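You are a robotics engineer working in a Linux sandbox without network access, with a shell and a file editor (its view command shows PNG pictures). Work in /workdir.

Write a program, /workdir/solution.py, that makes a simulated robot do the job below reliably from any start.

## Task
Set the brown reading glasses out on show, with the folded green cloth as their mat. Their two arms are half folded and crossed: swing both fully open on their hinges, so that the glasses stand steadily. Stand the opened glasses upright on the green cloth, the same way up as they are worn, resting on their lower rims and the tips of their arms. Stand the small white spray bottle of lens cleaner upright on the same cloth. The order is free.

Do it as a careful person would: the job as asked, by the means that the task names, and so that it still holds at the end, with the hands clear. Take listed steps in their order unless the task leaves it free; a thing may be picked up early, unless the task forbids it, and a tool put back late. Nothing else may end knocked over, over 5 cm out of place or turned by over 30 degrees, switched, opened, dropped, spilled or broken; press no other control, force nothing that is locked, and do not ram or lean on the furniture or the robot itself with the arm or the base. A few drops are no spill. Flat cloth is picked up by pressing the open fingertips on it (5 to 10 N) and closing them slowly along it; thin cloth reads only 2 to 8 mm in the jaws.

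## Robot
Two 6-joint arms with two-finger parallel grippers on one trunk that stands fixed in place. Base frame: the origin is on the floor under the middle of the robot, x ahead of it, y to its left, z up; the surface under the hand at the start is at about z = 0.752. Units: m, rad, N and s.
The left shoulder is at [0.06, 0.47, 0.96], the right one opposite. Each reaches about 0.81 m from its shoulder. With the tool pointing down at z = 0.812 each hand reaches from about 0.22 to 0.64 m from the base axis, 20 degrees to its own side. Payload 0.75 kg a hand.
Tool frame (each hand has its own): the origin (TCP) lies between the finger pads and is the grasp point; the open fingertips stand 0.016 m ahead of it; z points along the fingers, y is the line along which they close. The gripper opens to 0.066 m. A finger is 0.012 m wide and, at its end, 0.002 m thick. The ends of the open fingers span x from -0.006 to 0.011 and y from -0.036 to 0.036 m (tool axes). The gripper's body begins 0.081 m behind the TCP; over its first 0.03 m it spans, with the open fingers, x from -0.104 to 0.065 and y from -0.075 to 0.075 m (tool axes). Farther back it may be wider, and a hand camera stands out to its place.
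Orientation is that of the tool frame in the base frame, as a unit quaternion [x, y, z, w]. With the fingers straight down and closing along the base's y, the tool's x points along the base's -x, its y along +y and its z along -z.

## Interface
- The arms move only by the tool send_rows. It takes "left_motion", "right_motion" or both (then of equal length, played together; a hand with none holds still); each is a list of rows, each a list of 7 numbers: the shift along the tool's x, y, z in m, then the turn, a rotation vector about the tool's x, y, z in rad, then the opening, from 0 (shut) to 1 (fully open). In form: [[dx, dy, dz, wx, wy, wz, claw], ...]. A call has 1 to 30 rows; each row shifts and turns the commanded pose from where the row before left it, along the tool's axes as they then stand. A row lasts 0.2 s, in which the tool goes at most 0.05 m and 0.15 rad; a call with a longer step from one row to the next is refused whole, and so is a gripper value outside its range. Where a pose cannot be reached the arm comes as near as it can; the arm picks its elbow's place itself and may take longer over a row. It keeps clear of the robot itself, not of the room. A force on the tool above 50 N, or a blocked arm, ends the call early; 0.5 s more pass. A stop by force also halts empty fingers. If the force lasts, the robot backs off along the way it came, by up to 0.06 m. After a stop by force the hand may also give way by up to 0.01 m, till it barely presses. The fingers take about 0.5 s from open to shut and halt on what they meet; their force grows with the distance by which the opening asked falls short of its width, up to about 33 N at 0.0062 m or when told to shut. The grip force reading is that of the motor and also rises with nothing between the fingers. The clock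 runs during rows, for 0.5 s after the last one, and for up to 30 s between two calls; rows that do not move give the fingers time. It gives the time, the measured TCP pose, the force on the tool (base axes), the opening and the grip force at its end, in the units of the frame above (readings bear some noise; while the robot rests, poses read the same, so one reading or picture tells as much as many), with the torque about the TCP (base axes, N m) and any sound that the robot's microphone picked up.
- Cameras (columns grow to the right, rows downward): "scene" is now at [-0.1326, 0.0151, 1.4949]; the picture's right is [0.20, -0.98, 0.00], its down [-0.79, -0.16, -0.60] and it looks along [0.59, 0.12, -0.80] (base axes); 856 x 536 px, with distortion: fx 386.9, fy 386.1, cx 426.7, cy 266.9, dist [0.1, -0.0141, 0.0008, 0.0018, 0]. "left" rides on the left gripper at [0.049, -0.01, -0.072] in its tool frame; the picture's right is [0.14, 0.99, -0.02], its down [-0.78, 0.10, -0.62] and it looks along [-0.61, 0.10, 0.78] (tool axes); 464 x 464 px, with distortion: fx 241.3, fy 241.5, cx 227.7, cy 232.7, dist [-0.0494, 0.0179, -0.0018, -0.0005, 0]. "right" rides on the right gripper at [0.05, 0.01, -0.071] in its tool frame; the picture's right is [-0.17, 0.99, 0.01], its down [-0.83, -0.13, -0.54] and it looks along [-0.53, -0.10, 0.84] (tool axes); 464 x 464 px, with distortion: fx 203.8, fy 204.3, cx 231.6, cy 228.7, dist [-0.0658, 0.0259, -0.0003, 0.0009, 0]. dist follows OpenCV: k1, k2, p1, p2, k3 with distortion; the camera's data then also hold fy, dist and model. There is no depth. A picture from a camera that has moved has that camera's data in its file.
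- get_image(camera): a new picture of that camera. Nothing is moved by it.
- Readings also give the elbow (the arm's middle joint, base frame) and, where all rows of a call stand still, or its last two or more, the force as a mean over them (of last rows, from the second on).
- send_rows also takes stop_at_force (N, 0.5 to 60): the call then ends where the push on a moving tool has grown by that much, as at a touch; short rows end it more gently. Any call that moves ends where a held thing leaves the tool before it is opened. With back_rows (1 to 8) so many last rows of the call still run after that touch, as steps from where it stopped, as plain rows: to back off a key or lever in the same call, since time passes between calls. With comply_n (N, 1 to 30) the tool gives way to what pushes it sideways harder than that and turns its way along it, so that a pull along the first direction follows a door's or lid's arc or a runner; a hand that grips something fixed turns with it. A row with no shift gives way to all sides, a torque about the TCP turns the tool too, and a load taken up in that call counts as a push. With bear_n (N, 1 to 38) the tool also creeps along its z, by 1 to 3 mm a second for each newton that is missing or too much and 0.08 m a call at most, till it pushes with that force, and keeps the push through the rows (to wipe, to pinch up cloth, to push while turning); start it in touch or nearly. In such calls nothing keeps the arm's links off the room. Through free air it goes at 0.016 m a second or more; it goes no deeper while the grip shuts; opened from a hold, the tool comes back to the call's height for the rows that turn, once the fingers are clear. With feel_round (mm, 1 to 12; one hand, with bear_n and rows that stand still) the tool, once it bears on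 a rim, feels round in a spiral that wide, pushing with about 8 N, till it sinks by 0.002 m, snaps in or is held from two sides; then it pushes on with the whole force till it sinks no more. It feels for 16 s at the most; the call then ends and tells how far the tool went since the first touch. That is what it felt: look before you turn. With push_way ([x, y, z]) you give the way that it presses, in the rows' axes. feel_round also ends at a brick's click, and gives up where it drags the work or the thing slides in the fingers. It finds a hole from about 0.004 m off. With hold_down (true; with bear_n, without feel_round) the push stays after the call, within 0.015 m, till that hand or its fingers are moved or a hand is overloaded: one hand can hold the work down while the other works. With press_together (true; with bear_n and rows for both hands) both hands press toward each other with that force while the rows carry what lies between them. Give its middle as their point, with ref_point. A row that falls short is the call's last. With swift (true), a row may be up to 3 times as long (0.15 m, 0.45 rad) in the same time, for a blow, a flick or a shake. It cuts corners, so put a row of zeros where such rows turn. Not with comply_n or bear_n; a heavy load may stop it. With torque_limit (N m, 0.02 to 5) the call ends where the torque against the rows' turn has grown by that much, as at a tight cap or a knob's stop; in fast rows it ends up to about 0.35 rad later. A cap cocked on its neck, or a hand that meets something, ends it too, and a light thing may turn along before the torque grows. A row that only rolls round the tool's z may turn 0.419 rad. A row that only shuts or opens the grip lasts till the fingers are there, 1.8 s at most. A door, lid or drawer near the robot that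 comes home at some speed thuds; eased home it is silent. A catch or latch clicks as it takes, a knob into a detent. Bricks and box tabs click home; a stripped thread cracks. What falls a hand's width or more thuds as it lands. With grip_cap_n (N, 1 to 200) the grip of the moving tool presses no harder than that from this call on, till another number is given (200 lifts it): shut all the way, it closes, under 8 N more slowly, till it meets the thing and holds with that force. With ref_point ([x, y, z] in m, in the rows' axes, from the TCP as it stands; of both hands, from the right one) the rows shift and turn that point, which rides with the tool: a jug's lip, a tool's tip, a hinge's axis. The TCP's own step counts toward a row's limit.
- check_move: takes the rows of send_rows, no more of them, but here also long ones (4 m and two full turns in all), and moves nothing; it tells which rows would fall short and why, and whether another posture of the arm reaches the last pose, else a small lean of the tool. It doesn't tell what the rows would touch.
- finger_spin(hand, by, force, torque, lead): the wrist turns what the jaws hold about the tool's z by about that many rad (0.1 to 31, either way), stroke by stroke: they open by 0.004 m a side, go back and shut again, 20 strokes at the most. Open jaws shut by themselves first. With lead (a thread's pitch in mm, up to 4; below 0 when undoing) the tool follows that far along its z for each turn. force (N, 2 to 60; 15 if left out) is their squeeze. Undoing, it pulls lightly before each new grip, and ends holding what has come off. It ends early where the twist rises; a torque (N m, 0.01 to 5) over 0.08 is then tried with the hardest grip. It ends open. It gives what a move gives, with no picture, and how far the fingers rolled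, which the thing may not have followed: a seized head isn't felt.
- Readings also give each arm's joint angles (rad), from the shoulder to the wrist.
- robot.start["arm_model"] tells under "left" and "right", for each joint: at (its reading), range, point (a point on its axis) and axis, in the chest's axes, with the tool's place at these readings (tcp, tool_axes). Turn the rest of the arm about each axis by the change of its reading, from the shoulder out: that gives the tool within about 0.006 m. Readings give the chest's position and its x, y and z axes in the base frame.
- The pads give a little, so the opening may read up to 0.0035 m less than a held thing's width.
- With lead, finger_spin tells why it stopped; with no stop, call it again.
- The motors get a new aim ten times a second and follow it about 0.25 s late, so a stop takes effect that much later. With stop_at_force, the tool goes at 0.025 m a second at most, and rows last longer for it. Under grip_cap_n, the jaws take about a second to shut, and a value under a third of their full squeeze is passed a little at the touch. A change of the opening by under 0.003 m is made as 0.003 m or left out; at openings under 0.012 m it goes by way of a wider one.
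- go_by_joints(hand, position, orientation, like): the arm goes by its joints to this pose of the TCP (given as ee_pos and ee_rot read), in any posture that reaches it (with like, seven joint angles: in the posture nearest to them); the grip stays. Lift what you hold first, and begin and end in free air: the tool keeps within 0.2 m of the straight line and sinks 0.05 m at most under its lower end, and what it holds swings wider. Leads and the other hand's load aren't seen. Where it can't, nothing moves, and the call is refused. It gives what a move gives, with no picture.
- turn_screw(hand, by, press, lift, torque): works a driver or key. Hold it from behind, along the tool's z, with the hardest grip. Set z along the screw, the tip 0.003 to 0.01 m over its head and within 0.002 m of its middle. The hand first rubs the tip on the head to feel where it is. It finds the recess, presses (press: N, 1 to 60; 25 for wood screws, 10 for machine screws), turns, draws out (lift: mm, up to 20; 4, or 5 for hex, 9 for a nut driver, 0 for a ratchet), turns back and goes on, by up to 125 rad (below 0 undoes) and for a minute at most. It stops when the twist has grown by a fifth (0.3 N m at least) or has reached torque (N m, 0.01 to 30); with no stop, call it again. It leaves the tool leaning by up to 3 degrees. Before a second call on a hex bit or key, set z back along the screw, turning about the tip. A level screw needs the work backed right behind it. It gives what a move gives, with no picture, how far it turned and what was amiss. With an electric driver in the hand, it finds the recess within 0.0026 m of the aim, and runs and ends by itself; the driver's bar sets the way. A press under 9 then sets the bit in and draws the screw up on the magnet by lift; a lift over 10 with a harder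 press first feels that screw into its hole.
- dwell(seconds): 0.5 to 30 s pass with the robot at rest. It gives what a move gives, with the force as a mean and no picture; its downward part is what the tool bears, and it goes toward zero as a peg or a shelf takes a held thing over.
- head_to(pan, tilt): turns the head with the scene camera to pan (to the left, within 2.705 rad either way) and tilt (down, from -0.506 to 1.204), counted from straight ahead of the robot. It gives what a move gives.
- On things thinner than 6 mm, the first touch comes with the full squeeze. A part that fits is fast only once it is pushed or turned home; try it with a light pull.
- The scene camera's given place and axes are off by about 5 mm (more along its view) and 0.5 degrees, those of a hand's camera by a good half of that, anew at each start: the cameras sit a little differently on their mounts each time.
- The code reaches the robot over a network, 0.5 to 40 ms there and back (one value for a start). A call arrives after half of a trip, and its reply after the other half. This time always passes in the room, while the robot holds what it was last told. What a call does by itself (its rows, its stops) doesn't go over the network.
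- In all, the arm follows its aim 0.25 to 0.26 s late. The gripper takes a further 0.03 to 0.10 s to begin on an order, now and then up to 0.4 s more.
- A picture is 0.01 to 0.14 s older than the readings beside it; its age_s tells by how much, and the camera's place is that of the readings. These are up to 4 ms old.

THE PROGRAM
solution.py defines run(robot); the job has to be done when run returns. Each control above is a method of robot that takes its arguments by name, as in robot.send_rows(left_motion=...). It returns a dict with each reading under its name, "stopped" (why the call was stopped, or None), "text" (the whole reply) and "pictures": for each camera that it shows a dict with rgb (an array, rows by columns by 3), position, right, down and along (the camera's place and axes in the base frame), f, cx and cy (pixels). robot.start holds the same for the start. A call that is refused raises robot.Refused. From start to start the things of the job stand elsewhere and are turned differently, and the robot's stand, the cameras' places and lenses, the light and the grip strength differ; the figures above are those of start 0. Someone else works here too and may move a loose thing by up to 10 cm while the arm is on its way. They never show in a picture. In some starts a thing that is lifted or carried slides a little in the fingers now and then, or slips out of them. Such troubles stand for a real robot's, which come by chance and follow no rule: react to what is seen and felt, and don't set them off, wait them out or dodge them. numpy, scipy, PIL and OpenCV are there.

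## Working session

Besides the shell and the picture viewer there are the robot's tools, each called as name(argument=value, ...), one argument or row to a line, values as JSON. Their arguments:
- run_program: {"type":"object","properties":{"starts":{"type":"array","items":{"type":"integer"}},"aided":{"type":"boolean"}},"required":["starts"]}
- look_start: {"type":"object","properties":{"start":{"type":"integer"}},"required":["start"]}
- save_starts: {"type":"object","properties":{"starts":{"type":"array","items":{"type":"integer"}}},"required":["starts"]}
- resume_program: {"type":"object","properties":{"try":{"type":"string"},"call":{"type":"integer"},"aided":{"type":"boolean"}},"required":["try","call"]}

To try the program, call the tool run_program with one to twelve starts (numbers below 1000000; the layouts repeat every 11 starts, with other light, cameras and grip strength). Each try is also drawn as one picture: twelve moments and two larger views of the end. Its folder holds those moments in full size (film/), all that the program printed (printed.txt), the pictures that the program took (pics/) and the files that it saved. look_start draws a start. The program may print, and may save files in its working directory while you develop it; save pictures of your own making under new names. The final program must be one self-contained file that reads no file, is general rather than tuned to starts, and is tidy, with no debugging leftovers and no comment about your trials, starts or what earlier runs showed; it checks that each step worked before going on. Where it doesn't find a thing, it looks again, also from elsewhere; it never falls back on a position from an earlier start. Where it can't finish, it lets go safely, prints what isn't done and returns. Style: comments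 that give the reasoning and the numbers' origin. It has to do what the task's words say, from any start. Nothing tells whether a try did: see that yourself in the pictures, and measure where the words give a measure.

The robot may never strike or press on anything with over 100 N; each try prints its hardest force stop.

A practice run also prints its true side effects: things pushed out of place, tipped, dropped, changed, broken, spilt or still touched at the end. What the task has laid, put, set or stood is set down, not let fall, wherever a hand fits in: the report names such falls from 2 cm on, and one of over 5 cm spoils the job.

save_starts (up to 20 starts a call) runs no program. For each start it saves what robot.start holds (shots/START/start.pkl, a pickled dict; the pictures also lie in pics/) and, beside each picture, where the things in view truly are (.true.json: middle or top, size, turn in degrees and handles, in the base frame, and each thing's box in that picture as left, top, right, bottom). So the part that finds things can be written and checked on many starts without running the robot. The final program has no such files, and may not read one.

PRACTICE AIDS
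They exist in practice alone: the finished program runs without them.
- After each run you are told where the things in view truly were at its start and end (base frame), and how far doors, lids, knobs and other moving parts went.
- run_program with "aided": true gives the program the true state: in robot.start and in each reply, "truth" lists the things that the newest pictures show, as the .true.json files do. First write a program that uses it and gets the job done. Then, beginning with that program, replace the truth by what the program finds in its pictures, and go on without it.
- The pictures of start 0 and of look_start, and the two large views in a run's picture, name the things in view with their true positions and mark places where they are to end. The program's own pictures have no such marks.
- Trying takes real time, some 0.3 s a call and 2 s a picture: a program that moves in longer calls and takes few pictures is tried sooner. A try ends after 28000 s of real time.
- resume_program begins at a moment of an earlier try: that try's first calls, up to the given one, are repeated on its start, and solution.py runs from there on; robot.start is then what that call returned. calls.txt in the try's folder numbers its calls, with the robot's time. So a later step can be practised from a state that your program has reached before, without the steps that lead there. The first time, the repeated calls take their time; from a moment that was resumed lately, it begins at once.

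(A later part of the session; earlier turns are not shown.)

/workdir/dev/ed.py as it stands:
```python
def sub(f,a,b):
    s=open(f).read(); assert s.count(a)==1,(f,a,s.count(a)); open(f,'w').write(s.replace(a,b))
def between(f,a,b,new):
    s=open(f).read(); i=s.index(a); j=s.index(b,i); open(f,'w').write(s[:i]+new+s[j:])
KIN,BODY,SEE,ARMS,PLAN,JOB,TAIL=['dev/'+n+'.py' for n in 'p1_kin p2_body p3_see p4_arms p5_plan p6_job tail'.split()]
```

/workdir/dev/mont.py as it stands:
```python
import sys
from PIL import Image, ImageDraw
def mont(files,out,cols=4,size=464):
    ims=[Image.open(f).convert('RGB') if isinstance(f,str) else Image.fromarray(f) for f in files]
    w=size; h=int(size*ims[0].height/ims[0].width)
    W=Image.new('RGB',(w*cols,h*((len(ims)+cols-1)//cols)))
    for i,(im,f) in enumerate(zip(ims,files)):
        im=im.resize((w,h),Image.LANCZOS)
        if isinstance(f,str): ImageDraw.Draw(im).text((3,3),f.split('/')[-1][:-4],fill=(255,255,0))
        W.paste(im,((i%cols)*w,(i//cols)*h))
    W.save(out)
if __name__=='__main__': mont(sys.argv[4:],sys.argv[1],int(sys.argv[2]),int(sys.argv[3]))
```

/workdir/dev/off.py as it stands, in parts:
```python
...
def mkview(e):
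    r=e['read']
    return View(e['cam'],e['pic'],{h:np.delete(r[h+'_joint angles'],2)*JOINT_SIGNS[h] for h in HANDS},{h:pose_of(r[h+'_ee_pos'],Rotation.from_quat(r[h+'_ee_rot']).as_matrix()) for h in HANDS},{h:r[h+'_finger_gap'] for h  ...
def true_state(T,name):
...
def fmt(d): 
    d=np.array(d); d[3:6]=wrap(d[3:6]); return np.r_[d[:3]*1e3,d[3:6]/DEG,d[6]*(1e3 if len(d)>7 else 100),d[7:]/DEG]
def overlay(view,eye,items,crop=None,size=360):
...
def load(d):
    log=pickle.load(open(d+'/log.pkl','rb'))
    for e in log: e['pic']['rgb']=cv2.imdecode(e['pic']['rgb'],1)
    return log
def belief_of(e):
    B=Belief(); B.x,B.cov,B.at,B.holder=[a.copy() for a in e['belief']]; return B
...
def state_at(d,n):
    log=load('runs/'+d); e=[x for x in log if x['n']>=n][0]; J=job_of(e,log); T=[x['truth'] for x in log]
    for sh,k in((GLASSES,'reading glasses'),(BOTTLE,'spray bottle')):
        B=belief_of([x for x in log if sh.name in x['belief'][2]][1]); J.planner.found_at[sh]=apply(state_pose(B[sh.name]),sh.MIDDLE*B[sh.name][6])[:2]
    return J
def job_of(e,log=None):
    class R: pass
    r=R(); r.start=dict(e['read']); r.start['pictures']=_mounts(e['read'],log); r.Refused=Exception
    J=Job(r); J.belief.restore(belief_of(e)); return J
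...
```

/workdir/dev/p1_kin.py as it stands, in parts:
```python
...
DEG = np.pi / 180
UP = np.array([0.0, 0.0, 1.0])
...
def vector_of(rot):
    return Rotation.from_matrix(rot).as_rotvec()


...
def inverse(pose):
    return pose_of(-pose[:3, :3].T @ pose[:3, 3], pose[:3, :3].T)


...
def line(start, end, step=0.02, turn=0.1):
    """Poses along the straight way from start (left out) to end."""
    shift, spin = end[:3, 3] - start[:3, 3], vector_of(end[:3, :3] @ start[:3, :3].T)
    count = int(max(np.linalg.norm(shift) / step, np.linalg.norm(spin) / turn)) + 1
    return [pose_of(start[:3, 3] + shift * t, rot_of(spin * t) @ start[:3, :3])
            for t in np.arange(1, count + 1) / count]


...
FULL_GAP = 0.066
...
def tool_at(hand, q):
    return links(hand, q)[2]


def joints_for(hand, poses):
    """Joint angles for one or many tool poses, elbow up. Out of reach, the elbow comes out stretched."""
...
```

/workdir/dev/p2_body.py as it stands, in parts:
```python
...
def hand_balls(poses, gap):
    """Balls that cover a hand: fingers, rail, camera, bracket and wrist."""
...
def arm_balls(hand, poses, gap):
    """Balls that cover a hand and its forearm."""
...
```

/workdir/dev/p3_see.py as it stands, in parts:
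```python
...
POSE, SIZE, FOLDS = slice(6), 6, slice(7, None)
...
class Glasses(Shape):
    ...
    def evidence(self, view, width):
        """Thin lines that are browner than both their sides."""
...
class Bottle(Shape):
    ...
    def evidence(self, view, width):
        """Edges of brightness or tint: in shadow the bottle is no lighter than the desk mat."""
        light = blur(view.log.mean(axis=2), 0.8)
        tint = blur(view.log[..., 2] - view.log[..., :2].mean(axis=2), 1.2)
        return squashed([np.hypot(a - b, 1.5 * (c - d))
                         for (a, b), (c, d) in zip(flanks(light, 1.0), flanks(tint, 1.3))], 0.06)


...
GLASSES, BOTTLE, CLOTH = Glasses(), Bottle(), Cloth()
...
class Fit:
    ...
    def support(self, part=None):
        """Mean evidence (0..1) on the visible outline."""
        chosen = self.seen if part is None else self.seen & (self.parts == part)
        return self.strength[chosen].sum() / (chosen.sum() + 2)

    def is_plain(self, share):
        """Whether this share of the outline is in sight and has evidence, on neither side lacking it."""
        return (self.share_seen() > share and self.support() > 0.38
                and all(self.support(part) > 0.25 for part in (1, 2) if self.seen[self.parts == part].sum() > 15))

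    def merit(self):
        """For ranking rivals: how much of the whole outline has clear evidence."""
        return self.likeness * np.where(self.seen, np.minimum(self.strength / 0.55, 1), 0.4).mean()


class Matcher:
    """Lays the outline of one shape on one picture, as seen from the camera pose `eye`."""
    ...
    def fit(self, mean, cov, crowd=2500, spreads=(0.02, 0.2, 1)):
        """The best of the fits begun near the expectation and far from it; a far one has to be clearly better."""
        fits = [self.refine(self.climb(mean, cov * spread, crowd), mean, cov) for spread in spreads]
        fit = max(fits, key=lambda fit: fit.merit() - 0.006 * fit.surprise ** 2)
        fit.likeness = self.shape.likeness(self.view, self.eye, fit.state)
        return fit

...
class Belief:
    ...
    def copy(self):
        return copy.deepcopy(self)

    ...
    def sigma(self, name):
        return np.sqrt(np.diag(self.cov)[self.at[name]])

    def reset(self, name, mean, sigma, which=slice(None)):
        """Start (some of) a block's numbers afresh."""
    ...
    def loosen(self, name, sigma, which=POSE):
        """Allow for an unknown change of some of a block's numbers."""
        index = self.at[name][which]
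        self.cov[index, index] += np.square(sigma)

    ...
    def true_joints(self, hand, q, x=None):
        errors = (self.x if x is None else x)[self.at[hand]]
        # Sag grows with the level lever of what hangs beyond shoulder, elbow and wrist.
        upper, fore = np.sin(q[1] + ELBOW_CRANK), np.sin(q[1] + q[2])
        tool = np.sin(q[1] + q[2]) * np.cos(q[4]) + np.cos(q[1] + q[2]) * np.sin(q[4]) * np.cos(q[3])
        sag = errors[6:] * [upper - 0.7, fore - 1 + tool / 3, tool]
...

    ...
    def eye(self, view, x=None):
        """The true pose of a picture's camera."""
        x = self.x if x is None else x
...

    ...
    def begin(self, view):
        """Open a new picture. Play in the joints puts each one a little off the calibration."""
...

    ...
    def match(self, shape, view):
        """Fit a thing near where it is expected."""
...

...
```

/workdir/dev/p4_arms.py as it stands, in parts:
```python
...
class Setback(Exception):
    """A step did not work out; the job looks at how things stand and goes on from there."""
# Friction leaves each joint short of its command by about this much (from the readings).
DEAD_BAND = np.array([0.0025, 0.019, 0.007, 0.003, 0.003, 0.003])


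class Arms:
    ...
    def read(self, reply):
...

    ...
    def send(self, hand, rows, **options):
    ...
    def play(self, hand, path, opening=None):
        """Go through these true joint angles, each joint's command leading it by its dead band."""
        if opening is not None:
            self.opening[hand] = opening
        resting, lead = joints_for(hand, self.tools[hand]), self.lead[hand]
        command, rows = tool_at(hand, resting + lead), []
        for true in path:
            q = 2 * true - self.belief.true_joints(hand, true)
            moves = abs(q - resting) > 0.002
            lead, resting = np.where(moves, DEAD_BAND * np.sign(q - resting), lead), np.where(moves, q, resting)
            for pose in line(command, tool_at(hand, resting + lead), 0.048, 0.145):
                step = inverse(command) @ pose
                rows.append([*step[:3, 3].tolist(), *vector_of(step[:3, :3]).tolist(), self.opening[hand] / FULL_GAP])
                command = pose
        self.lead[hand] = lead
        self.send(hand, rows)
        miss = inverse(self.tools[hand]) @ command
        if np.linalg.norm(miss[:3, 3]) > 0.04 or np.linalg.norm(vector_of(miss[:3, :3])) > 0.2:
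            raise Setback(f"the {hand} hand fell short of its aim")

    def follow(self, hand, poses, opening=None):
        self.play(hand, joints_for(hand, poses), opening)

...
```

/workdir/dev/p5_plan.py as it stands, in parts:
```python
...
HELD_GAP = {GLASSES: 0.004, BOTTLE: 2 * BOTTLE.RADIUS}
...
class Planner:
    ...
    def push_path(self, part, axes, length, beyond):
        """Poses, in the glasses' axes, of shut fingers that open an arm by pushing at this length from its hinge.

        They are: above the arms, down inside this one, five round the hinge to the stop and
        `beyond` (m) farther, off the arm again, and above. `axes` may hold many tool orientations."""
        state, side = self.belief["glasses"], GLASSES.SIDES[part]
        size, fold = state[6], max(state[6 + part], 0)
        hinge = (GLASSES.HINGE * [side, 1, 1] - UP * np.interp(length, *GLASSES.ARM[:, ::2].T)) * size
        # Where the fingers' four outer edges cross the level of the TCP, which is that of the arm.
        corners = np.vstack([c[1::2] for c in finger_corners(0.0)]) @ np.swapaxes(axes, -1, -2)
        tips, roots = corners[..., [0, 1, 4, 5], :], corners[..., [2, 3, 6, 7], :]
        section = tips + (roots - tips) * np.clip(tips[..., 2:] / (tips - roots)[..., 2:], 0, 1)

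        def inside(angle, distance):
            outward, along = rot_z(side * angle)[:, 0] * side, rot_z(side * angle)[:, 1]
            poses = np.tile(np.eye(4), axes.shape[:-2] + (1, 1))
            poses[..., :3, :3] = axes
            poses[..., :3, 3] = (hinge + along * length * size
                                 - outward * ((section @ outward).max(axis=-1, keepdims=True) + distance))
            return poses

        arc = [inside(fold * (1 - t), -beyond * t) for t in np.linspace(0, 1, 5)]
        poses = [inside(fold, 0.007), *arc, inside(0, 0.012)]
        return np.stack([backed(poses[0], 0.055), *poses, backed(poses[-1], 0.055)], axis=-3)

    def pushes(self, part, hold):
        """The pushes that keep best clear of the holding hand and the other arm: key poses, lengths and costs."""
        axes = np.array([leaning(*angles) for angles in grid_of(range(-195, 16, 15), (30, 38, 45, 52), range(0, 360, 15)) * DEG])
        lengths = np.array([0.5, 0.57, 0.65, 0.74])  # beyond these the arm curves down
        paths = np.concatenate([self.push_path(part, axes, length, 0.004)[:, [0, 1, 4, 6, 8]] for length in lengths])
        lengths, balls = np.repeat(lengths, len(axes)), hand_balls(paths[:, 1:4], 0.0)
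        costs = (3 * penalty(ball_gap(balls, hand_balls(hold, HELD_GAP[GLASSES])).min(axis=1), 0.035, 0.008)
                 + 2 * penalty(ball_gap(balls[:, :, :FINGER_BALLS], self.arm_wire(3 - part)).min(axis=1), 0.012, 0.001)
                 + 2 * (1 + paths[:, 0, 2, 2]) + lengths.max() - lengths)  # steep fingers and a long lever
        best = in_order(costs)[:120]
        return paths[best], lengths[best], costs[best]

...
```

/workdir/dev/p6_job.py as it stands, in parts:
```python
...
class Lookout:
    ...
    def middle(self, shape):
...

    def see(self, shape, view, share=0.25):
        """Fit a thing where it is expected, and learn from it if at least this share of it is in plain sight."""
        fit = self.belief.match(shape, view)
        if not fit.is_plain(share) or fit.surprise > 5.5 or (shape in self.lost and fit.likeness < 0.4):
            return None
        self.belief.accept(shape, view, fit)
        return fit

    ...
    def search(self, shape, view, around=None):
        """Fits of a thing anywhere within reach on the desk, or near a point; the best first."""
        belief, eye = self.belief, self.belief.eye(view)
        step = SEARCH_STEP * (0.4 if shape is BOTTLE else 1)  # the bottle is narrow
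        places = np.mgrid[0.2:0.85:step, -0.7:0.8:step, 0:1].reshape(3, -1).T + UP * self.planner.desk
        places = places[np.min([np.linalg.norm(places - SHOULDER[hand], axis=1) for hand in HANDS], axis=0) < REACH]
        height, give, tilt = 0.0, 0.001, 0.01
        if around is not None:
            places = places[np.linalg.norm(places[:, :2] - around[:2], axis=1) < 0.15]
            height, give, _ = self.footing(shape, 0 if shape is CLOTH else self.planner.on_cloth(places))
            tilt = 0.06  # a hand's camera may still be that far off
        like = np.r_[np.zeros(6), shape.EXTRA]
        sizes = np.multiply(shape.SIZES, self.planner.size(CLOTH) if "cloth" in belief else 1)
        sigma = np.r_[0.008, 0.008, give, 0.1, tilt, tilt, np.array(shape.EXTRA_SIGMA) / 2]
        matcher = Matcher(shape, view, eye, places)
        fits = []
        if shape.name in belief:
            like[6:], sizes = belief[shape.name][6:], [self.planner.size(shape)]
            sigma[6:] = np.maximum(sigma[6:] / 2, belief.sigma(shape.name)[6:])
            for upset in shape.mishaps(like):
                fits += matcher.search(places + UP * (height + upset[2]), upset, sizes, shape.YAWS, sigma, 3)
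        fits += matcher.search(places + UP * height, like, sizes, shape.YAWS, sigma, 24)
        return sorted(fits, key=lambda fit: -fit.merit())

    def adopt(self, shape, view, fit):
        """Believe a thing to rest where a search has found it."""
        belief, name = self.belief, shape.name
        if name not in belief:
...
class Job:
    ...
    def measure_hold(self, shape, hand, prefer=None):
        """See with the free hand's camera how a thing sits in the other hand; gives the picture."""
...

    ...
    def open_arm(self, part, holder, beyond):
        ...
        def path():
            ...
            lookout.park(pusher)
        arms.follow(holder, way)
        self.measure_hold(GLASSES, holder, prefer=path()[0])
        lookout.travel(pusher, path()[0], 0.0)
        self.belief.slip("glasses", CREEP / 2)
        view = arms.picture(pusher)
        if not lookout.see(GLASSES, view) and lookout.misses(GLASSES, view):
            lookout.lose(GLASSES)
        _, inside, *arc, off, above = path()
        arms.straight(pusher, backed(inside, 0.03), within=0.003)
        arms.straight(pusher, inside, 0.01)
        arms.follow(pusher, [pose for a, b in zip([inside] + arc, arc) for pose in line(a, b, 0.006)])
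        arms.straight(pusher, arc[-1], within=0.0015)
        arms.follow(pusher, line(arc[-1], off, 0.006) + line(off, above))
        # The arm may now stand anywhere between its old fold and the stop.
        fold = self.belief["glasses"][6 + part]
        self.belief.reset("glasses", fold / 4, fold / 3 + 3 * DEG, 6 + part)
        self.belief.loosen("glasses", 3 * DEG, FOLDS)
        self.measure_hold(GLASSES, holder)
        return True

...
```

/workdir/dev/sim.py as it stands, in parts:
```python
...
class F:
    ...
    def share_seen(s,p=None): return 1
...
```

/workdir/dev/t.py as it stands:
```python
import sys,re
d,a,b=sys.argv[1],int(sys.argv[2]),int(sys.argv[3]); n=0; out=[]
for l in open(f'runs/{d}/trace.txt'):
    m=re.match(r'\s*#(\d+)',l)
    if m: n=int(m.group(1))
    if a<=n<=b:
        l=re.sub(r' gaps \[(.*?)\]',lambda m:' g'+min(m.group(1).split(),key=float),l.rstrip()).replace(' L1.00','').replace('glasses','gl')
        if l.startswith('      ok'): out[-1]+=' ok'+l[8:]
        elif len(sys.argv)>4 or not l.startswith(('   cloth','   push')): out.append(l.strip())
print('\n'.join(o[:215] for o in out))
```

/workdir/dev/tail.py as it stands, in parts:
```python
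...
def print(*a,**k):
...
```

```bash
cd /workdir; python dev/t.py 022_start105 84 122 | cut -c1-190 | head -40; sed -n '/^10[0-9] /p;/^11[0-3] /p' runs/022_start105/moves.txt | cut -c1-170; cat dev/tr.py
```

```text
#84 l:gl sup 0.65 seen 1.00 sur 1.8 [0.63 0.65 0.60] g66.0 ok [418 526 813 117 1 -0 138 0 -1] err [7.2 5.5 -0.5 0.2 0.6 -0.4 -1.4 0.4 -0.9] fold [0.0 0.0]
#84 l:cloth sup 0.56 seen 0.93 sur 2.7 [0.56] g66.0 ok [397 517 795 26 -0 -1 107] err [3.9 4.1 0.1 -0.4 -0.2 -0.5 -0.1]
#84 t=167 pick_up bottle
grasp left z [0.18 0.68 -0.71] x [-0.18 -0.68 -0.71]
#88 l:bottle sup 0.62 seen 1.00 sur 1.3 L0.53 [0.46 0.75 0.54] g66.0 ok [635 626 797 -132 0 -0 108] err [1.4 5.4 -0.5 0.0 0.2 -0.3 1.0]
#90 l:bottle sup 0.65 seen 1.00 sur 1.9 L0.69 [0.59 0.56 0.78] g66.0 ok [636 626 798 -132 0 -0 108] err [2.2 4.8 0.2 0.0 0.2 -0.4 0.8]
#93 l:bottle sup 0.66 seen 1.00 sur 1.4 L0.41 [0.57 0.61 0.80] g66.0
#95 t=192 stand_on_cloth bottle left
#99 r:bottle sup 0.79 seen 0.60 sur 0.6 L0.09 [0.70 0.74 0.77] g31.6 ok [385 503 840 -108 0 2 108] err [4.6 4.2 1.2 0.0 0.4 -0.1 0.9]
#99 r:cloth sup 0.41 seen 1.00 sur 0.9 [0.41] g31.6 ok [398 518 796 27 -0 -1 107] err [4.7 4.7 1.2 -0.4 -0.1 -0.5 -0.0]
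#99 t=209 put_down bottle left
#111 l:bottle sup 0.25 seen 1.00 sur 1.7 L0.00 [0.23 0.24 0.22] g65.7
#113 l:bottle sup 0.24 seen 1.00 sur 2.2 L0.00 [0.21 0.24 0.25] g65.7
Setback: the bottle: not where expected
#113 t=233 free_hands
#113 t=233 find bottle
#116 search bottle left ['0.27/0.34@[0.50 0.45]', '0.25/0.81@[0.31 0.38]L', '0.11/0.83@[0.31 0.38]L']
#120 search bottle scene ['0.80/0.90@[0.31 0.37]L', '0.79/0.89@[0.31 0.37]L', '0.77/0.72@[0.83 0.32]L'] ok [306 366 816 -122 -0 90 108] err [40.3 -24.0 23.5 0.0 -0.0 -0.0 1.0]
#122 l:bottle sup 0.83 seen 1.00 sur 1.1 L0.80 [0.81 0.78 0.78] g65.7 ok [308 367 815 -122 -0 90 108] err [42.2 -23.4 23.1 0.0 -0.0 -0.2 0.9]
#122 t=263 pick_up bottle
Setback: no hand reaches the bottle
#122 t=263 free_hands
#122 t=263 pick_up bottle
Setback: no hand reaches the bottle
#122 t=263 free_hands
#122 t=263 pick_up bottle
Setback: no hand reaches the bottle
#122 t=263 free_hands
#122 t=263 pick_up bottle
Setback: no hand reaches the bottle
#122 t=263 free_hands
#122 t=263 pick_up bottle
Setback: no hand reaches the bottle
#122 t=263 free_hands
#122 t=263 pick_up bottle
Setback: no hand reaches the bottle
#122 t=263 free_hands
#122 t=263 pick_up bottle
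Setback: no hand reaches the bottle
#122 t=263 free_hands
100 209.7 left 1 [0.3894, 0.508, 0.8978] [-0.503, -0.068, 0.0, 2.505, 1.318, 0.707, -2.087] F [0.2, 2.0, -10.9] gap 0.0316 15.9 other 0.066
101 210.8 left 3 [0.3884, 0.5058, 0.8798] [-0.499, -0.005, 0.0, 2.517, 1.379, 0.695, -2.187] F [-0.4, 1.8, 6.0] gap 0.0316 15.5 other 0.066
102 211.8 left 2 [0.3898, 0.5092, 0.8822] [-0.501, -0.014, 0.0, 2.517, 1.386, 0.686, -2.189] F [10.1, 5.2, -7.8] gap 0.0316 15.3 other 0.066
103 212.7 left 2 [0.3894, 0.5096, 0.8835] [-0.508, -0.016, 0.0, 2.517, 1.384, 0.695, -2.189] F [7.3, 3.4, -5.9] gap 0.0316 15.7 other 0.066
104 213.6 left 2 [0.3881, 0.5073, 0.8771] [-0.501, 0.002, 0.0, 2.52, 1.393, 0.688, -2.194] F [0.5, 2.8, 6.2] gap 0.0316 15.0 other 0.066
105 217.5 left 17 [0.3883, 0.5107, 0.8672] [-0.51, 0.038, 0.0, 2.534, 1.475, 0.677, -2.304] F [0.4, 0.1, -12.0] gap 0.0316 15.5 other 0.066
106 218.3 left 1 [0.3887, 0.5078, 0.8645] [-0.501, 0.049, 0.0, 2.529, 1.463, 0.677, -2.29] F [-10.1, -3.2, 3.4] gap 0.0316 15.8 other 0.066
107 219.6 left 4 [0.3887, 0.508, 0.8637] [-0.501, 0.052, 0.0, 2.529, 1.466, 0.677, -2.295] F [-5.5, -2.1, 3.7] gap 0.0326 4.1 other 0.066
108 222.3 left 5 [0.3887, 0.508, 0.8637] [-0.501, 0.052, 0.0, 2.529, 1.466, 0.677, -2.295] F [-5.7, -1.5, 4.8] gap 0.0627 0.1 other 0.066
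109 224.1 left 6 [0.3386, 0.5379, 0.9334] [-0.754, -0.251, 0.0, 2.536, 1.073, 0.935, -2.014] F [2.5, -0.4, -10.8] gap 0.0627 0.0 other 0.066
110 226.8 left 10 [0.3104, 0.5432, 0.9961] [-0.85, -0.398, 0.0, 2.384, 0.833, 1.246, -1.347] F [3.2, -0.8, -10.4] gap 0.0657 0.0 other 0.066
112 233.1 left 27 [0.3049, 0.5997, 0.9528] [-1.114, -0.099, 0.0, 2.395, 1.002, 1.304, 1.491] F [2.2, 0.1, 5.9] gap 0.0657 0.0 other 0.066
# usage: tr.py rundir thing from to : truth over time
exec(open('dev/off.py').read())
key={'b':'spray bottle','g':'reading glasses','c':'folded cleaning cloth'}[sys.argv[2]]; last=None
for e in pickle.load(open(sys.argv[1]+'/log.pkl','rb')):
    t=e['truth'].get(key)
    if t and int(sys.argv[3])<=e['n']<=int(sys.argv[4]):
        o=[t.get(k) for k in ('centre','yaw','tilt','foot_top_z','top_z') if k in t]
        if o!=last: print(e['n'],e['read']['time_s'],*o)
        last=o
```

```bash
cd /workdir && python dev/t.py 022_start110 25 60 | cut -c1-200 | head -30; sed -n '/^3[4-9] /p;/^4[0-1] /p' runs/022_start110/moves.txt | cut -c1-170
```

```text
#26 l:gl sup 0.59 seen 0.52 sur 1.2 [0.25 0.64 0.71] g2.1
#26 t=56 open_arm 1 left
#29 r:gl sup 0.38 seen 0.74 sur 0.5 [0.30 0.41 0.39] g2.0 ok [480 -59 790 105 2 0 121 37 41] err [3.0 2.1 -0.1 -1.7 2.9 -0.4 -0.2 1.3 -0.9] fold [36.1 42.1]
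#32 r:gl sup 0.36 seen 0.34 sur 0.9 [0.50 0.26 0.11] g0.0
#32 r:gl sup 0.36 seen 0.34 sur 0.9 [0.50 0.26 0.11] g0.0
Setback: the right hand fell short of its aim
#40 t=83 free_hands
#43 r:gl sup 0.29 seen 0.70 sur 0.8 [0.43 0.03 0.37] g2.2
#45 r:gl sup 0.30 seen 0.80 sur 1.0 [0.31 0.02 0.52] g2.2
#45 t=93 let_go gl left
#49 t=102 find gl
#52 search gl right ['0.66/0.40@[0.49 -0.07]', '0.66/0.40@[0.49 -0.07]', '0.60/0.36@[0.49 -0.07]']
#55 search gl scene ['0.67/0.38@[0.49 -0.07]', '0.54/0.31@[0.72 0.59]', '0.53/0.32@[0.74 0.53]'] ok [486 -67 755 105 0 -0 121 50 43] err [3.3 1.5 1.4 0.8 0.0 0.4 -0.8 49.6 0.5] fold [0.0 42.3]
#57 r:gl sup 0.41 seen 1.00 sur 1.0 [0.54 0.02 0.49] g32.5
#59 r:gl sup 0.40 seen 1.00 sur 1.1 [0.56 0.03 0.42] g32.5 ok [717 592 755 -31 -0 0 122 26 88] err [234.6 660.8 0.9 -134.8 -0.1 0.4 0.2 26.2 46.0] fold [0.0 42.3]
34 74.3 right 3 [0.4768, -0.0468, 0.8197] [0.6, 0.785, 0.0, 1.375, 0.984, 0.75, 2.068] F [-13.9, -10.8, 4.7] gap 0.0 17.3 other 0.002
35 76.8 right 10 [0.4537, -0.0202, 0.8174] [0.672, 0.777, 0.0, 1.405, 1.018, 0.679, 2.093] F [-12.0, -15.9, 3.9] gap 0.0 17.1 other 0.0021
36 77.7 right 1 [0.4538, -0.0189, 0.8184] [0.677, 0.777, 0.0, 1.398, 0.997, 0.677, 2.122] F [2.2, -9.0, -6.4] gap 0.0 17.3 other 0.0021
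37 78.6 right 2 [0.4523, -0.0186, 0.8175] [0.677, 0.777, 0.0, 1.403, 1.011, 0.677, 2.098] F [25.5, 4.6, -8.0] gap 0.0 17.0 other 0.0022
38 79.5 right 2 [0.4511, -0.0185, 0.8169] [0.679, 0.775, 0.0, 1.405, 1.009, 0.677, 2.108] F [25.3, 0.7, -9.1] gap 0.0 16.8 other 0.0022
39 80.4 right 2 [0.4499, -0.0187, 0.8166] [0.679, 0.775, 0.0, 1.405, 1.005, 0.681, 2.11] F [9.9, -14.1, -7.6] gap 0.0 17.0 other 0.0022
40 82.9 right 7 [0.4194, -0.0412, 0.8613] [0.66, 0.614, 0.0, 1.552, 1.014, 0.775, 2.035] F [14.7, 12.8, -6.8] gap 0.0 17.2 other 0.0022
41 84.6 right 6 [0.4246, -0.1033, 0.9287] [0.539, 0.41, 0.0, 1.655, 0.937, 0.916, 2.056] F [14.5, 9.9, -2.9] gap 0.0 17.6 other 0.0022
```

```bash
cd /workdir && grep '!!' runs/022_start105/trace.txt runs/022_start110/trace.txt | cut -c1-250 | head; cat dev/show.py; python dev/show.py 3 420 022_start105:99,111 022_start110:29,32,43,57
```

```text
# usage: show.py cols size run:callno,callno ...  -> v/a.png (pictures with fitted outlines)
exec(open('dev/off.py').read())
ims=[]; size=int(sys.argv[2])
for a in sys.argv[3:]:
  d,ns=a.split(':')
  for e in load('runs/'+d):
    if str(e['n']) not in ns.split(','): continue
    v=mkview(e); im=cv2.resize((255*(v.rgb/255.)**.65).astype('uint8'),None,fx=2,fy=2,interpolation=cv2.INTER_CUBIC)
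    for name,st,eye in e.get('fits',[]):
        sh=SH[name]; o=sh.outline(apply(inverse(state_pose(st)),eye[:3,3])/st[6])
        for u in np.clip(v.pixels(apply(inverse(eye),sh.placed(st[None],o[0],o[2])[0])),-9,2000)[::2]: cv2.circle(im,tuple(int(a) for a in np.round(u*2+.5)),2 if e['cam']!='scene' else 1,(255,255,0),-1)
    if e['cam']=='scene': im=im[180:900,496:1216]
    im=cv2.resize(im,(size,size),interpolation=cv2.INTER_AREA); cv2.putText(im,f"{d[9:]}:{e['n']}{e['cam'][0]}",(3,14),0,.5,(255,255,255)); ims.append(im)
mont(ims,'v/a.png',int(sys.argv[1]),size)
```

View /workdir/v/a.png

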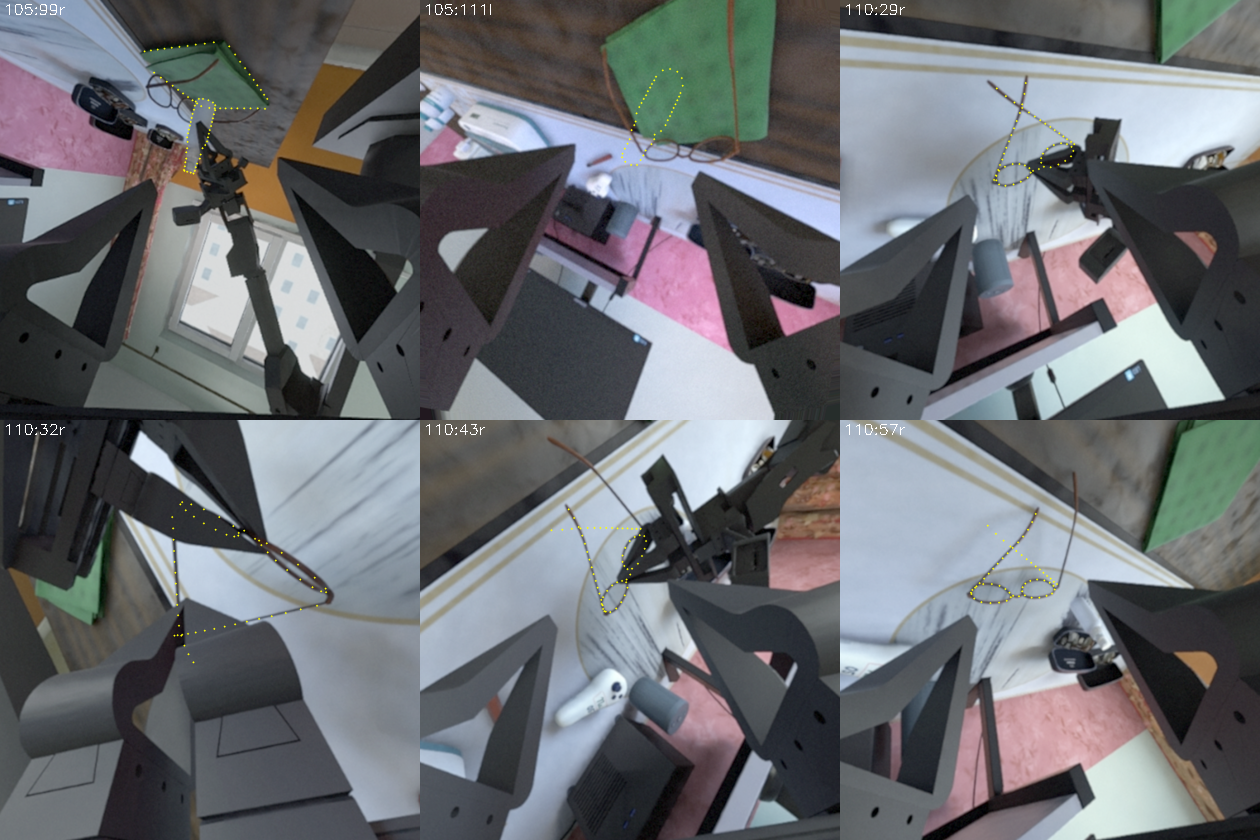

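```bash
cd /workdir && cat dev/off.py | head -40; grep -A1 open_arm runs/022_start110/trace.txt | head -2; sed -n '/^2[7-9] /p;/^3[0-4] /p' runs/022_start110/moves.txt | cut -c1-150; python - <<'E'
exec(open('dev/off.py').read()); np.set_printoptions(precision=1,suppress=True,linewidth=200)
L=pickle.load(open('runs/022_start110/lead.pkl','rb')); e=[e for e in load('runs/022_start110') if e['n']==43][0]; B=belief_of(e)
ql=[l[3] for l in L if l[1]=='left' and l[0]<34][-1]; hl=hand_balls(tool_at('left',B.true_joints('left',ql)),.002)
for n,h,c,q in L:
    if 31<=n<=41:
        hr=arm_balls('right',tool_at('right',B.true_joints('right',q)),0.); d=np.linalg.norm(hr[:,None,:3]-hl[None,:,:3],axis=2)-hr[:,None,3]-hl[None,:,3]
        print(n,h,(c-q)*1e3,(tool_at(h,c)-tool_at(h,q))[:3,3]*1e3,'gap',round(d.min()*1e3),np.unravel_index(d.argmin(),d.shape),'desk',round((hr[:,2]-hr[:,3]-B['desk'][0]).min()*1e3),(hr[:,2]-hr[:,3]).argmin())
E
```

```text
import sys,pickle,glob,time,os; sys.path.insert(0,'dev')
from mont import mont
for f in ('p1_kin','p2_body','p3_see','p4_arms','p5_plan','p6_job'):
    if os.path.exists(f'dev/{f}.py'): exec(compile(open(f'dev/{f}.py').read(),f'dev/{f}.py','exec'))
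np.set_printoptions(precision=1,suppress=True,linewidth=200)
def mkview(e):
    r=e['read']
    return View(e['cam'],e['pic'],{h:np.delete(r[h+'_joint angles'],2)*JOINT_SIGNS[h] for h in HANDS},{h:pose_of(r[h+'_ee_pos'],Rotation.from_quat(r[h+'_ee_rot']).as_matrix()) for h in HANDS},{h:r[h+'_finger_gap'] for h in HANDS})
def true_state(T,name):
    if name=='glasses':
        l,r=T['reading glasses left temple'],T['reading glasses right temple']
        a,b=np.array(l['pivot']),np.array(r['pivot']); D=(np.linalg.norm(a-b)+T['reading glasses']['size'][0]*.954)/2; X=unit(a-b); Z=np.array(l['axis']); Z=unit(Z-X*(Z@X))
        R=np.c_[X,np.cross(Z,X),Z]@rot_x(1.4*DEG)
        return np.r_[pose_state(pose_of((a+b)/2-R@[0,-.3,.231]*D,R),np.zeros(6)),D,l['now']*DEG,r['now']*DEG]
    if name=='bottle':
        b=T['spray bottle']; return np.r_[b['centre'][:2],b['foot_top_z'][0],0,0,0,b['size'][2]/.083]
    c=T['folded cleaning cloth']; k=np.array(c['corners'])[:,:2]; e1=(k[1]-k[0]+k[2]-k[3])/2; e2=(k[2]-k[1]+k[3]-k[0])/2
    if np.linalg.norm(e1)>np.linalg.norm(e2): e1,e2=e2,e1
    s=(np.linalg.norm(e1)+np.linalg.norm(e2))/(.1486+.167)
    return np.r_[k.mean(0),c['centre'][2]-.01*s,heading(e1),0,0,s]
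def fmt(d): 
    d=np.array(d); d[3:6]=wrap(d[3:6]); return np.r_[d[:3]*1e3,d[3:6]/DEG,d[6]*(1e3 if len(d)>7 else 100),d[7:]/DEG]
def overlay(view,eye,items,crop=None,size=360):
    im=(255*(view.rgb/255.)**.7).astype('uint8'); im[view.clear==0]=im[view.clear==0]//2+np.uint8([0,0,60]); Z=3
    im=cv2.resize(im,None,fx=Z,fy=Z,interpolation=cv2.INTER_CUBIC); allp=[]
    for shape,st,col in items:
        o=shape.outline(apply(inverse(state_pose(st)),eye[:3,3])/st[6]); px=view.pixels(apply(inverse(eye),shape.placed(st[None],o[0],o[2])[0])); allp.append(px)
        rad=max(1,int(np.ptp(px,axis=0).max()/70+.5))
        for u in np.clip(px,-9,2000): cv2.circle(im,tuple(int(a) for a in np.round(u*Z+1)),min(rad,3),col,-1)
    p=np.clip(np.vstack(allp),0,[view.width,view.height])*Z; c=(p.min(0)+p.max(0))/2; h=max(np.ptp(p,axis=0).max()*.62,40) if crop is None else crop*Z
    return cv2.resize(cv2.getRectSubPix(im,(int(2*h),int(2*h)),tuple(map(float,c))),(size,size),interpolation=cv2.INTER_AREA)
SH={'glasses':GLASSES,'bottle':BOTTLE,'cloth':CLOTH}
def load(d):
    log=pickle.load(open(d+'/log.pkl','rb'))
    for e in log: e['pic']['rgb']=cv2.imdecode(e['pic']['rgb'],1)
    return log
def belief_of(e):
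    B=Belief(); B.x,B.cov,B.at,B.holder=[a.copy() for a in e['belief']]; return B
def _mounts(read,log):
    out={}
#26 t=56 open_arm 1 left
   push left 4.15 [0.48 -0.06 0.79] 105 z [0.68 -0.18 -0.71] x [0.46 -0.64 0.61] 0.5
27 58.2 left 5 [0.5218, -0.0497, 0.8149] [0.731, 1.056, 0.0, 0.853, 0.693, 0.663, -1.004] F [18.9, -18.0, -10.4] gap 0.002 13.0 other 0.0659
28 62.3 right 17 [0.4191, -0.101, 0.9518] [0.799, 0.286, 0.0, 1.63, 0.002, 0.754, 0.564] F [-11.3, -12.5, -1.6] gap 0.0659 0.1 other 0.002
30 69.4 right 30 [0.4634, -0.0911, 1.1046] [0.539, 0.197, 0.0, 1.499, 0.955, 0.812, 1.981] F [-1.4, 0.1, -9.7] gap 0.0 17.0 other 0.002
31 71.7 right 9 [0.4782, -0.0824, 0.8617] [0.532, 0.654, 0.0, 1.473, 0.979, 0.82, 2.044] F [-10.6, -6.4, 1.5] gap 0.0 17.1 other 0.002
33 73.2 right 2 [0.4773, -0.0673, 0.8396] [0.565, 0.717, 0.0, 1.431, 0.972, 0.787, 2.059] F [-15.4, -10.5, 3.4] gap 0.0 17.7 other 0.002
34 74.3 right 3 [0.4768, -0.0468, 0.8197] [0.6, 0.785, 0.0, 1.375, 0.984, 0.75, 2.068] F [-13.9, -10.8, 4.7] gap 0.0 17.3 other 0.002
31 right [ 1.5 10.5 -6.  -0.5 -6.6  3. ] [ 1.4  0.9 -4.1] gap 32 (np.int64(10), np.int64(11)) desk 87 0
33 right [  5.1   6.4  -3.5  -2.  -12.5  -0.6] [ 0.7  1.9 -2.8] gap 20 (np.int64(10), np.int64(11)) desk 64 0
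34 right [ 1.8  9.9 -8.1  9.  -6.6 -5.2] [ 1.6  2.2 -2.3] gap 14 (np.int64(10), np.int64(11)) desk 45 0
35 right [20.4  7.4 -7.4 -2.3 -6.8  4.9] [-6.9  8.5 -2.1] gap 12 (np.int64(10), np.int64(9)) desk 42 0
36 right [ 34.5 -31.8  -2.4   9.6  -3.  -11.5] [-11.5  17.4  20.5] gap 11 (np.int64(10), np.int64(9)) desk 43 0
37 right [ 47.5 -31.    9.6  12.9  11.5  -7.2] [-23.3  20.   16.2] gap 11 (np.int64(10), np.int64(9)) desk 43 0
38 right [ 58.8 -31.2   9.3  10.   18.1  -7.3] [-29.9  23.9  16.1] gap 11 (np.int64(10), np.int64(9)) desk 42 0
39 right [ 69.9 -31.9  -5.6  24.6  18.1 -21.7] [-31.8  32.2  22.9] gap 10 (np.int64(10), np.int64(9)) desk 42 0
40 right [ -2.5 -32.   12.8   3.5  -3.7  -7.5] [ 1.1 -1.1 13.6] gap 25 (np.int64(2), np.int64(7)) desk 86 0
41 right [ -1.3 -28.   11.3  -3.6  -3.    6.8] [-1.  -2.1  9.9] gap 76 (np.int64(0), np.int64(7)) desk 154 0
```

```bash
cd /workdir && python - <<'E'
exec(open('dev/ed.py').read())
sub(ARMS,'''0.003, 0.003, 0.003])
''','''0.003, 0.003, 0.003])
MOST_LEAD = DEAD_BAND + 0.012  # allows for more friction, yet presses only lightly on whatever blocks a hand
''')
between(ARMS,'''        resting, lead = joints_for(hand, self.tools[hand]), self.lead[hand]''','''    def follow''','''        start = resting = joints_for(hand, self.tools[hand])
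        command, rows = tool_at(hand, start + self.lead[hand]), []
        lead = np.clip(self.lead[hand], -MOST_LEAD, MOST_LEAD)
        for true in path:
            q = 2 * true - self.belief.true_joints(hand, true)
            way = np.sign(q - resting) * (abs(q - resting) > 0.002)
            # A joint that goes on a little the same way keeps the lead that it has shown to need.
            needed = np.where(abs(q - start) < 0.03, np.maximum(way * lead, DEAD_BAND), DEAD_BAND)
            lead, resting = np.where(way, way * needed, lead), np.where(way, q, resting)
            for pose in line(command, tool_at(hand, resting + lead), 0.048, 0.145):
                step = inverse(command) @ pose
                rows.append([*step[:3, 3].tolist(), *vector_of(step[:3, :3]).tolist(), self.opening[hand] / FULL_GAP])
                command = pose
        self.send(hand, rows)
        lag = resting - joints_for(hand, self.tools[hand])
        # After a long move, the lag is rather a change of sag than a strain in the joints.
        self.lead[hand] = lead + lag * (abs(resting - start)[:3].max() < 0.15 or abs(lag).max() > 0.03)
        miss = inverse(self.tools[hand]) @ command
        if np.linalg.norm(miss[:3, 3]) > 0.045 or np.linalg.norm(vector_of(miss[:3, :3])) > 0.2:
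            raise Setback(f"the {hand} hand fell short of its aim")

''')
sub(PLAN,"hand_balls(hold, HELD_GAP[GLASSES])).min(axis=1), 0.035, 0.008)","hand_balls(hold, HELD_GAP[GLASSES])).min(axis=1), 0.035, 0.017)")
sub(JOB,'''        _, inside, *arc, off, above = path()
''','''        _, inside, *arc, off, above = path()
        # From now on the arm may stand anywhere between its old fold and the stop.
        fold = self.belief["glasses"][SIZE + part]
        self.belief.reset("glasses", fold / 4, fold / 3 + 3 * DEG, SIZE + part)
        self.belief.loosen("glasses", 3 * DEG, FOLDS)
''')
between(JOB,'''        # The arm may now stand anywhere''','''        self.measure_hold(GLASSES, holder)
        return True''','')
E
sed -i 's/\[6 + part\]/[SIZE + part]/' dev/p5_plan.py; tail -n +41 dev/off.py; python - <<'E'
exec(open('dev/off.py').read())
for n in (52,55):
    J,v,e=state_at('022_start110',n)[:3] if False else (None,None,None)
E
```

```text
    for h in HANDS:
        src=[(x['read'],x['pic']) for x in log or [] if x['cam']==h]
        if not src: s=pickle.load(open('shots/0/start.pkl','rb')); src=[(s,s['pictures'][h])]
        r,p=src[0]; T=lambda r:pose_of(r[h+'_ee_pos'],Rotation.from_quat(r[h+'_ee_rot']).as_matrix()); M=T(read)@inverse(T(r)); p=dict(p)
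        p['position']=apply(M,np.array(p['position']))
        for k in('right','down','along'): p[k]=M[:3,:3]@p[k]
        out[h]=p
    return out
def state_at(d,n):
    log=load('runs/'+d); e=[x for x in log if x['n']>=n][0]; J=job_of(e,log); T=[x['truth'] for x in log]
    for sh,k in((GLASSES,'reading glasses'),(BOTTLE,'spray bottle')):
        B=belief_of([x for x in log if sh.name in x['belief'][2]][1]); J.planner.found_at[sh]=apply(state_pose(B[sh.name]),sh.MIDDLE*B[sh.name][6])[:2]
    return J
def job_of(e,log=None):
    class R: pass
    r=R(); r.start=dict(e['read']); r.start['pictures']=_mounts(e['read'],log); r.Refused=Exception
    J=Job(r); J.belief.restore(belief_of(e)); return J
import json
def shot(n):
    s=pickle.load(open(f'shots/{n}/start.pkl','rb')); T={}
    for f in glob.glob(f'shots/{n}/pics/*.true.json'):
        j=json.load(open(f)); T.update({t['name']:t for t in (j if isinstance(j,list) else [v for v in j.values() if isinstance(v,list) and v and isinstance(v[0],dict)][0] if any(isinstance(v,list) and v for v in j.values()) else [])})
    return s,T
SHOTS=sorted((int(os.path.basename(d)) for d in glob.glob('shots/*') if os.path.exists(d+'/start.pkl')),key=lambda n:(n%11,n))
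```

```bash
cd /workdir; grep -n "MOST_LEAD\|0.017)" dev/p*.py | cut -c1-120; sed -n '/def open_arm/,/return True/p' dev/p6_job.py | tail -20; python - <<'E'
exec(open('dev/off.py').read()); np.set_printoptions(precision=2)
log=load('runs/022_start110')
for n in (52,55):
    e=[x for x in log if x['n']==n][0]; J=job_of(e,log); v=mkview(e); J.belief.begin(v)
    fits=J.lookout.search(GLASSES,v,J.lookout.middle(GLASSES) if n==52 else None)
    print(n,'true',fmt(true_state(e['truth'],'glasses')).round(),'sig',J.belief.sigma('glasses')[7:]/DEG)
    for f in fits[:5]: print('  ',round(f.merit(),2),fmt(f.state).round(),[round(f.support(p),2) for p in range(3)])
    t=fits[0].state.copy(); t[7]=0; eye=J.belief.eye(v); f=Matcher(GLASSES,v,eye,t[None,:3]).fit(t,np.diag(np.square([.002,.002,.001,.02,.01,.01,.001,.03,.03]))); print('  *',round(f.merit(),2),fmt(f.state).round(),[round(f.support(p),2) for p in range(3)])
E
```

```text
dev/p2_body.py:19:             ((0.001, 0.007, 0.009), (0.003, -0.02, 0.017), (0.008, -0.055, 0.026)) for side in (1, -1
dev/p4_arms.py:10:MOST_LEAD = DEAD_BAND + 0.012  # allows for more friction, yet presses only lightly on whatever blocks
dev/p4_arms.py:69:        lead = np.clip(self.lead[hand], -MOST_LEAD, MOST_LEAD)
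dev/p5_plan.py:364:        costs = (3 * penalty(ball_gap(balls, hand_balls(hold, HELD_GAP[GLASSES])).min(axis=1), 0.035,
            lookout.park(pusher)
        arms.follow(holder, way)
        self.measure_hold(GLASSES, holder, prefer=path()[0])
        lookout.travel(pusher, path()[0], 0.0)
        self.belief.slip("glasses", CREEP / 2)
        view = arms.picture(pusher)
        if not lookout.see(GLASSES, view) and lookout.misses(GLASSES, view):
            lookout.lose(GLASSES)
        _, inside, *arc, off, above = path()
        # From now on the arm may stand anywhere between its old fold and the stop.
        fold = self.belief["glasses"][SIZE + part]
        self.belief.reset("glasses", fold / 4, fold / 3 + 3 * DEG, SIZE + part)
        self.belief.loosen("glasses", 3 * DEG, FOLDS)
        arms.straight(pusher, backed(inside, 0.03), within=0.003)
        arms.straight(pusher, inside, 0.01)
        arms.follow(pusher, [pose for a, b in zip([inside] + arc, arc) for pose in line(a, b, 0.006)])
        arms.straight(pusher, arc[-1], within=0.0015)
        arms.follow(pusher, line(arc[-1], off, 0.006) + line(off, above))
        self.measure_hold(GLASSES, holder)
        return True
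52 true [483. -69. 754. 104.   0.  -0. 121.   0.  42.] sig [14.8  14.81]
   0.66 [486. -65. 755. 103.   1.   1. 122.   2.  41.] [np.float64(0.44), np.float64(0.23), np.float64(0.43)]
   0.66 [486. -66. 755. 103.   1.   1. 122.   2.  41.] [np.float64(0.44), np.float64(0.22), np.float64(0.44)]
   0.6 [487. -66. 755. 104.   0.   1. 122.  83.  41.] [np.float64(0.44), np.float64(0.1), np.float64(0.43)]
   0.6 [487. -67. 755. 106.  -1.   1. 122.  82.  43.] [np.float64(0.44), np.float64(0.1), np.float64(0.41)]
   0.58 [487. -66. 755. 104.   0.   2. 122.  60.  41.] [np.float64(0.43), np.float64(0.06), np.float64(0.43)]
  * 0.67 [487. -66. 755. 103.   1.   1. 122.   2.  41.] [np.float64(0.45), np.float64(0.23), np.float64(0.44)]
55 true [483. -69. 754. 104.   0.  -0. 121.   0.  42.] sig [14.8  14.81]
   0.67 [486. -67. 756. 105.   0.  -0. 121.  49.  43.] [np.float64(0.52), np.float64(0.09), np.float64(0.36)]
   0.54 [719. 592. 755. -32.  -0.   0. 125.  28.  88.] [np.float64(0.2), np.float64(0.48), np.float64(0.32)]
   0.53 [ 737.  534.  755. -133.    0.    0.  120.   50.   37.] [np.float64(0.21), np.float64(0.26), np.float64(0.55)]
   0.46 [696. 540. 755. -77.   0.  -0. 121.  40.  40.] [np.float64(0.23), np.float64(0.23), np.float64(0.33)]
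   0.46 [739. 566. 756. -44.  -0.   0. 122.  42.  54.] [np.float64(0.15), np.float64(0.49), np.float64(0.25)]
  * 0.8 [486. -67. 756. 105.   0.  -0. 121.  -0.  43.] [np.float64(0.52), np.float64(0.36), np.float64(0.35)]
```

```bash
cd /workdir && python - <<'E'
exec(open('dev/ed.py').read())
sub(SEE,'''    def is_plain(self, share):
        """Whether this share of the outline is in sight and has evidence, on neither side lacking it."""
        return (self.share_seen() > share and self.support() > 0.38
                and all(self.support(part) > 0.25 for part in (1, 2) if self.seen[self.parts == part].sum() > 15))
''','''    def lacking(self):
        """Which of the two arms or sides are in sight, yet not to be found where the outline has them."""
        return [part for part in (1, 2) if self.seen[self.parts == part].sum() > 15 and self.support(part) < 0.2]

    def is_plain(self, share):
        """Whether this share of the outline is in sight and has evidence."""
        return self.share_seen() > share and self.support() > 0.35 and not self.lacking()
''')
sub(JOB,'''        fit = self.belief.match(shape, view)
        if not fit.is_plain''','''        fit = self.belief.match(shape, view)
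        if shape is GLASSES and fit.support(0) > 0.3 and fit.lacking():  # the front is there, so an arm has swung
            self.belief.loosen(shape.name, 20 * DEG, np.add(SIZE, fit.lacking()))
            fit = self.belief.match(shape, view)
        if not fit.is_plain''')
sub(JOB,'''        fits += matcher.search(places + UP * height, like, sizes, shape.YAWS, sigma, 24)
        return sorted(fits, key=lambda fit: -fit.merit())
''','''        fits += matcher.search(places + UP * height, like, sizes, shape.YAWS, sigma, 24)
        if shape is GLASSES and shape.name in belief:  # once the front is placed, an arm is found at any fold
            cov = np.diag(np.r_[sigma[:7] / 3, 25 * DEG, 25 * DEG] ** 2)
            fits += [matcher.fit(fit.state, cov) for fit in fits if fit.support(0) > 0.35 and fit.lacking()]
        return sorted(fits, key=lambda fit: -fit.merit())
''')
E
python - <<'E'
exec(open('/workdir/dev/off.py').read()); np.set_printoptions(precision=2)
log=load('runs/022_start110'); ims=[]
for n in (52,55):
    e=[x for x in log if x['n']==n][0]; J=job_of(e,log); v=mkview(e); J.belief.begin(v); t0=time.time()
    f=J.lookout.search(GLASSES,v,J.lookout.middle(GLASSES) if n==52 else None)[0]
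    print(round(time.time()-t0,1),round(f.merit(),2),fmt(f.state).round(),np.array([f.support(p) for p in range(3)]))
    if n==52:
        eye=J.belief.eye(v); ims.append(overlay(v,eye,[(GLASSES,f.state,(255,255,0))],size=450)); print(f.strength[f.parts==1][::2])
        v.rgb=np.dstack([(Matcher(GLASSES,v,eye,f.state[None,:3]).maps[0].max(0)*255).astype('uint8')]*3); ims.append(overlay(v,eye,[(GLASSES,f.state,(255,0,0))],size=450))
mont(ims,'v/a.png',2,450)
E
```

```text
3.2 0.66 [486. -65. 755. 103.   1.   1. 122.   2.  41.] [0.44 0.23 0.43]
[0.29 0.18 0.15 0.   0.   0.08 0.17 0.   0.08 0.15 0.12 0.32 0.62 0.75 0.59]
11.5 0.67 [486. -67. 756. 105.   0.  -0. 121.  49.  43.] [0.52 0.09 0.36]
```

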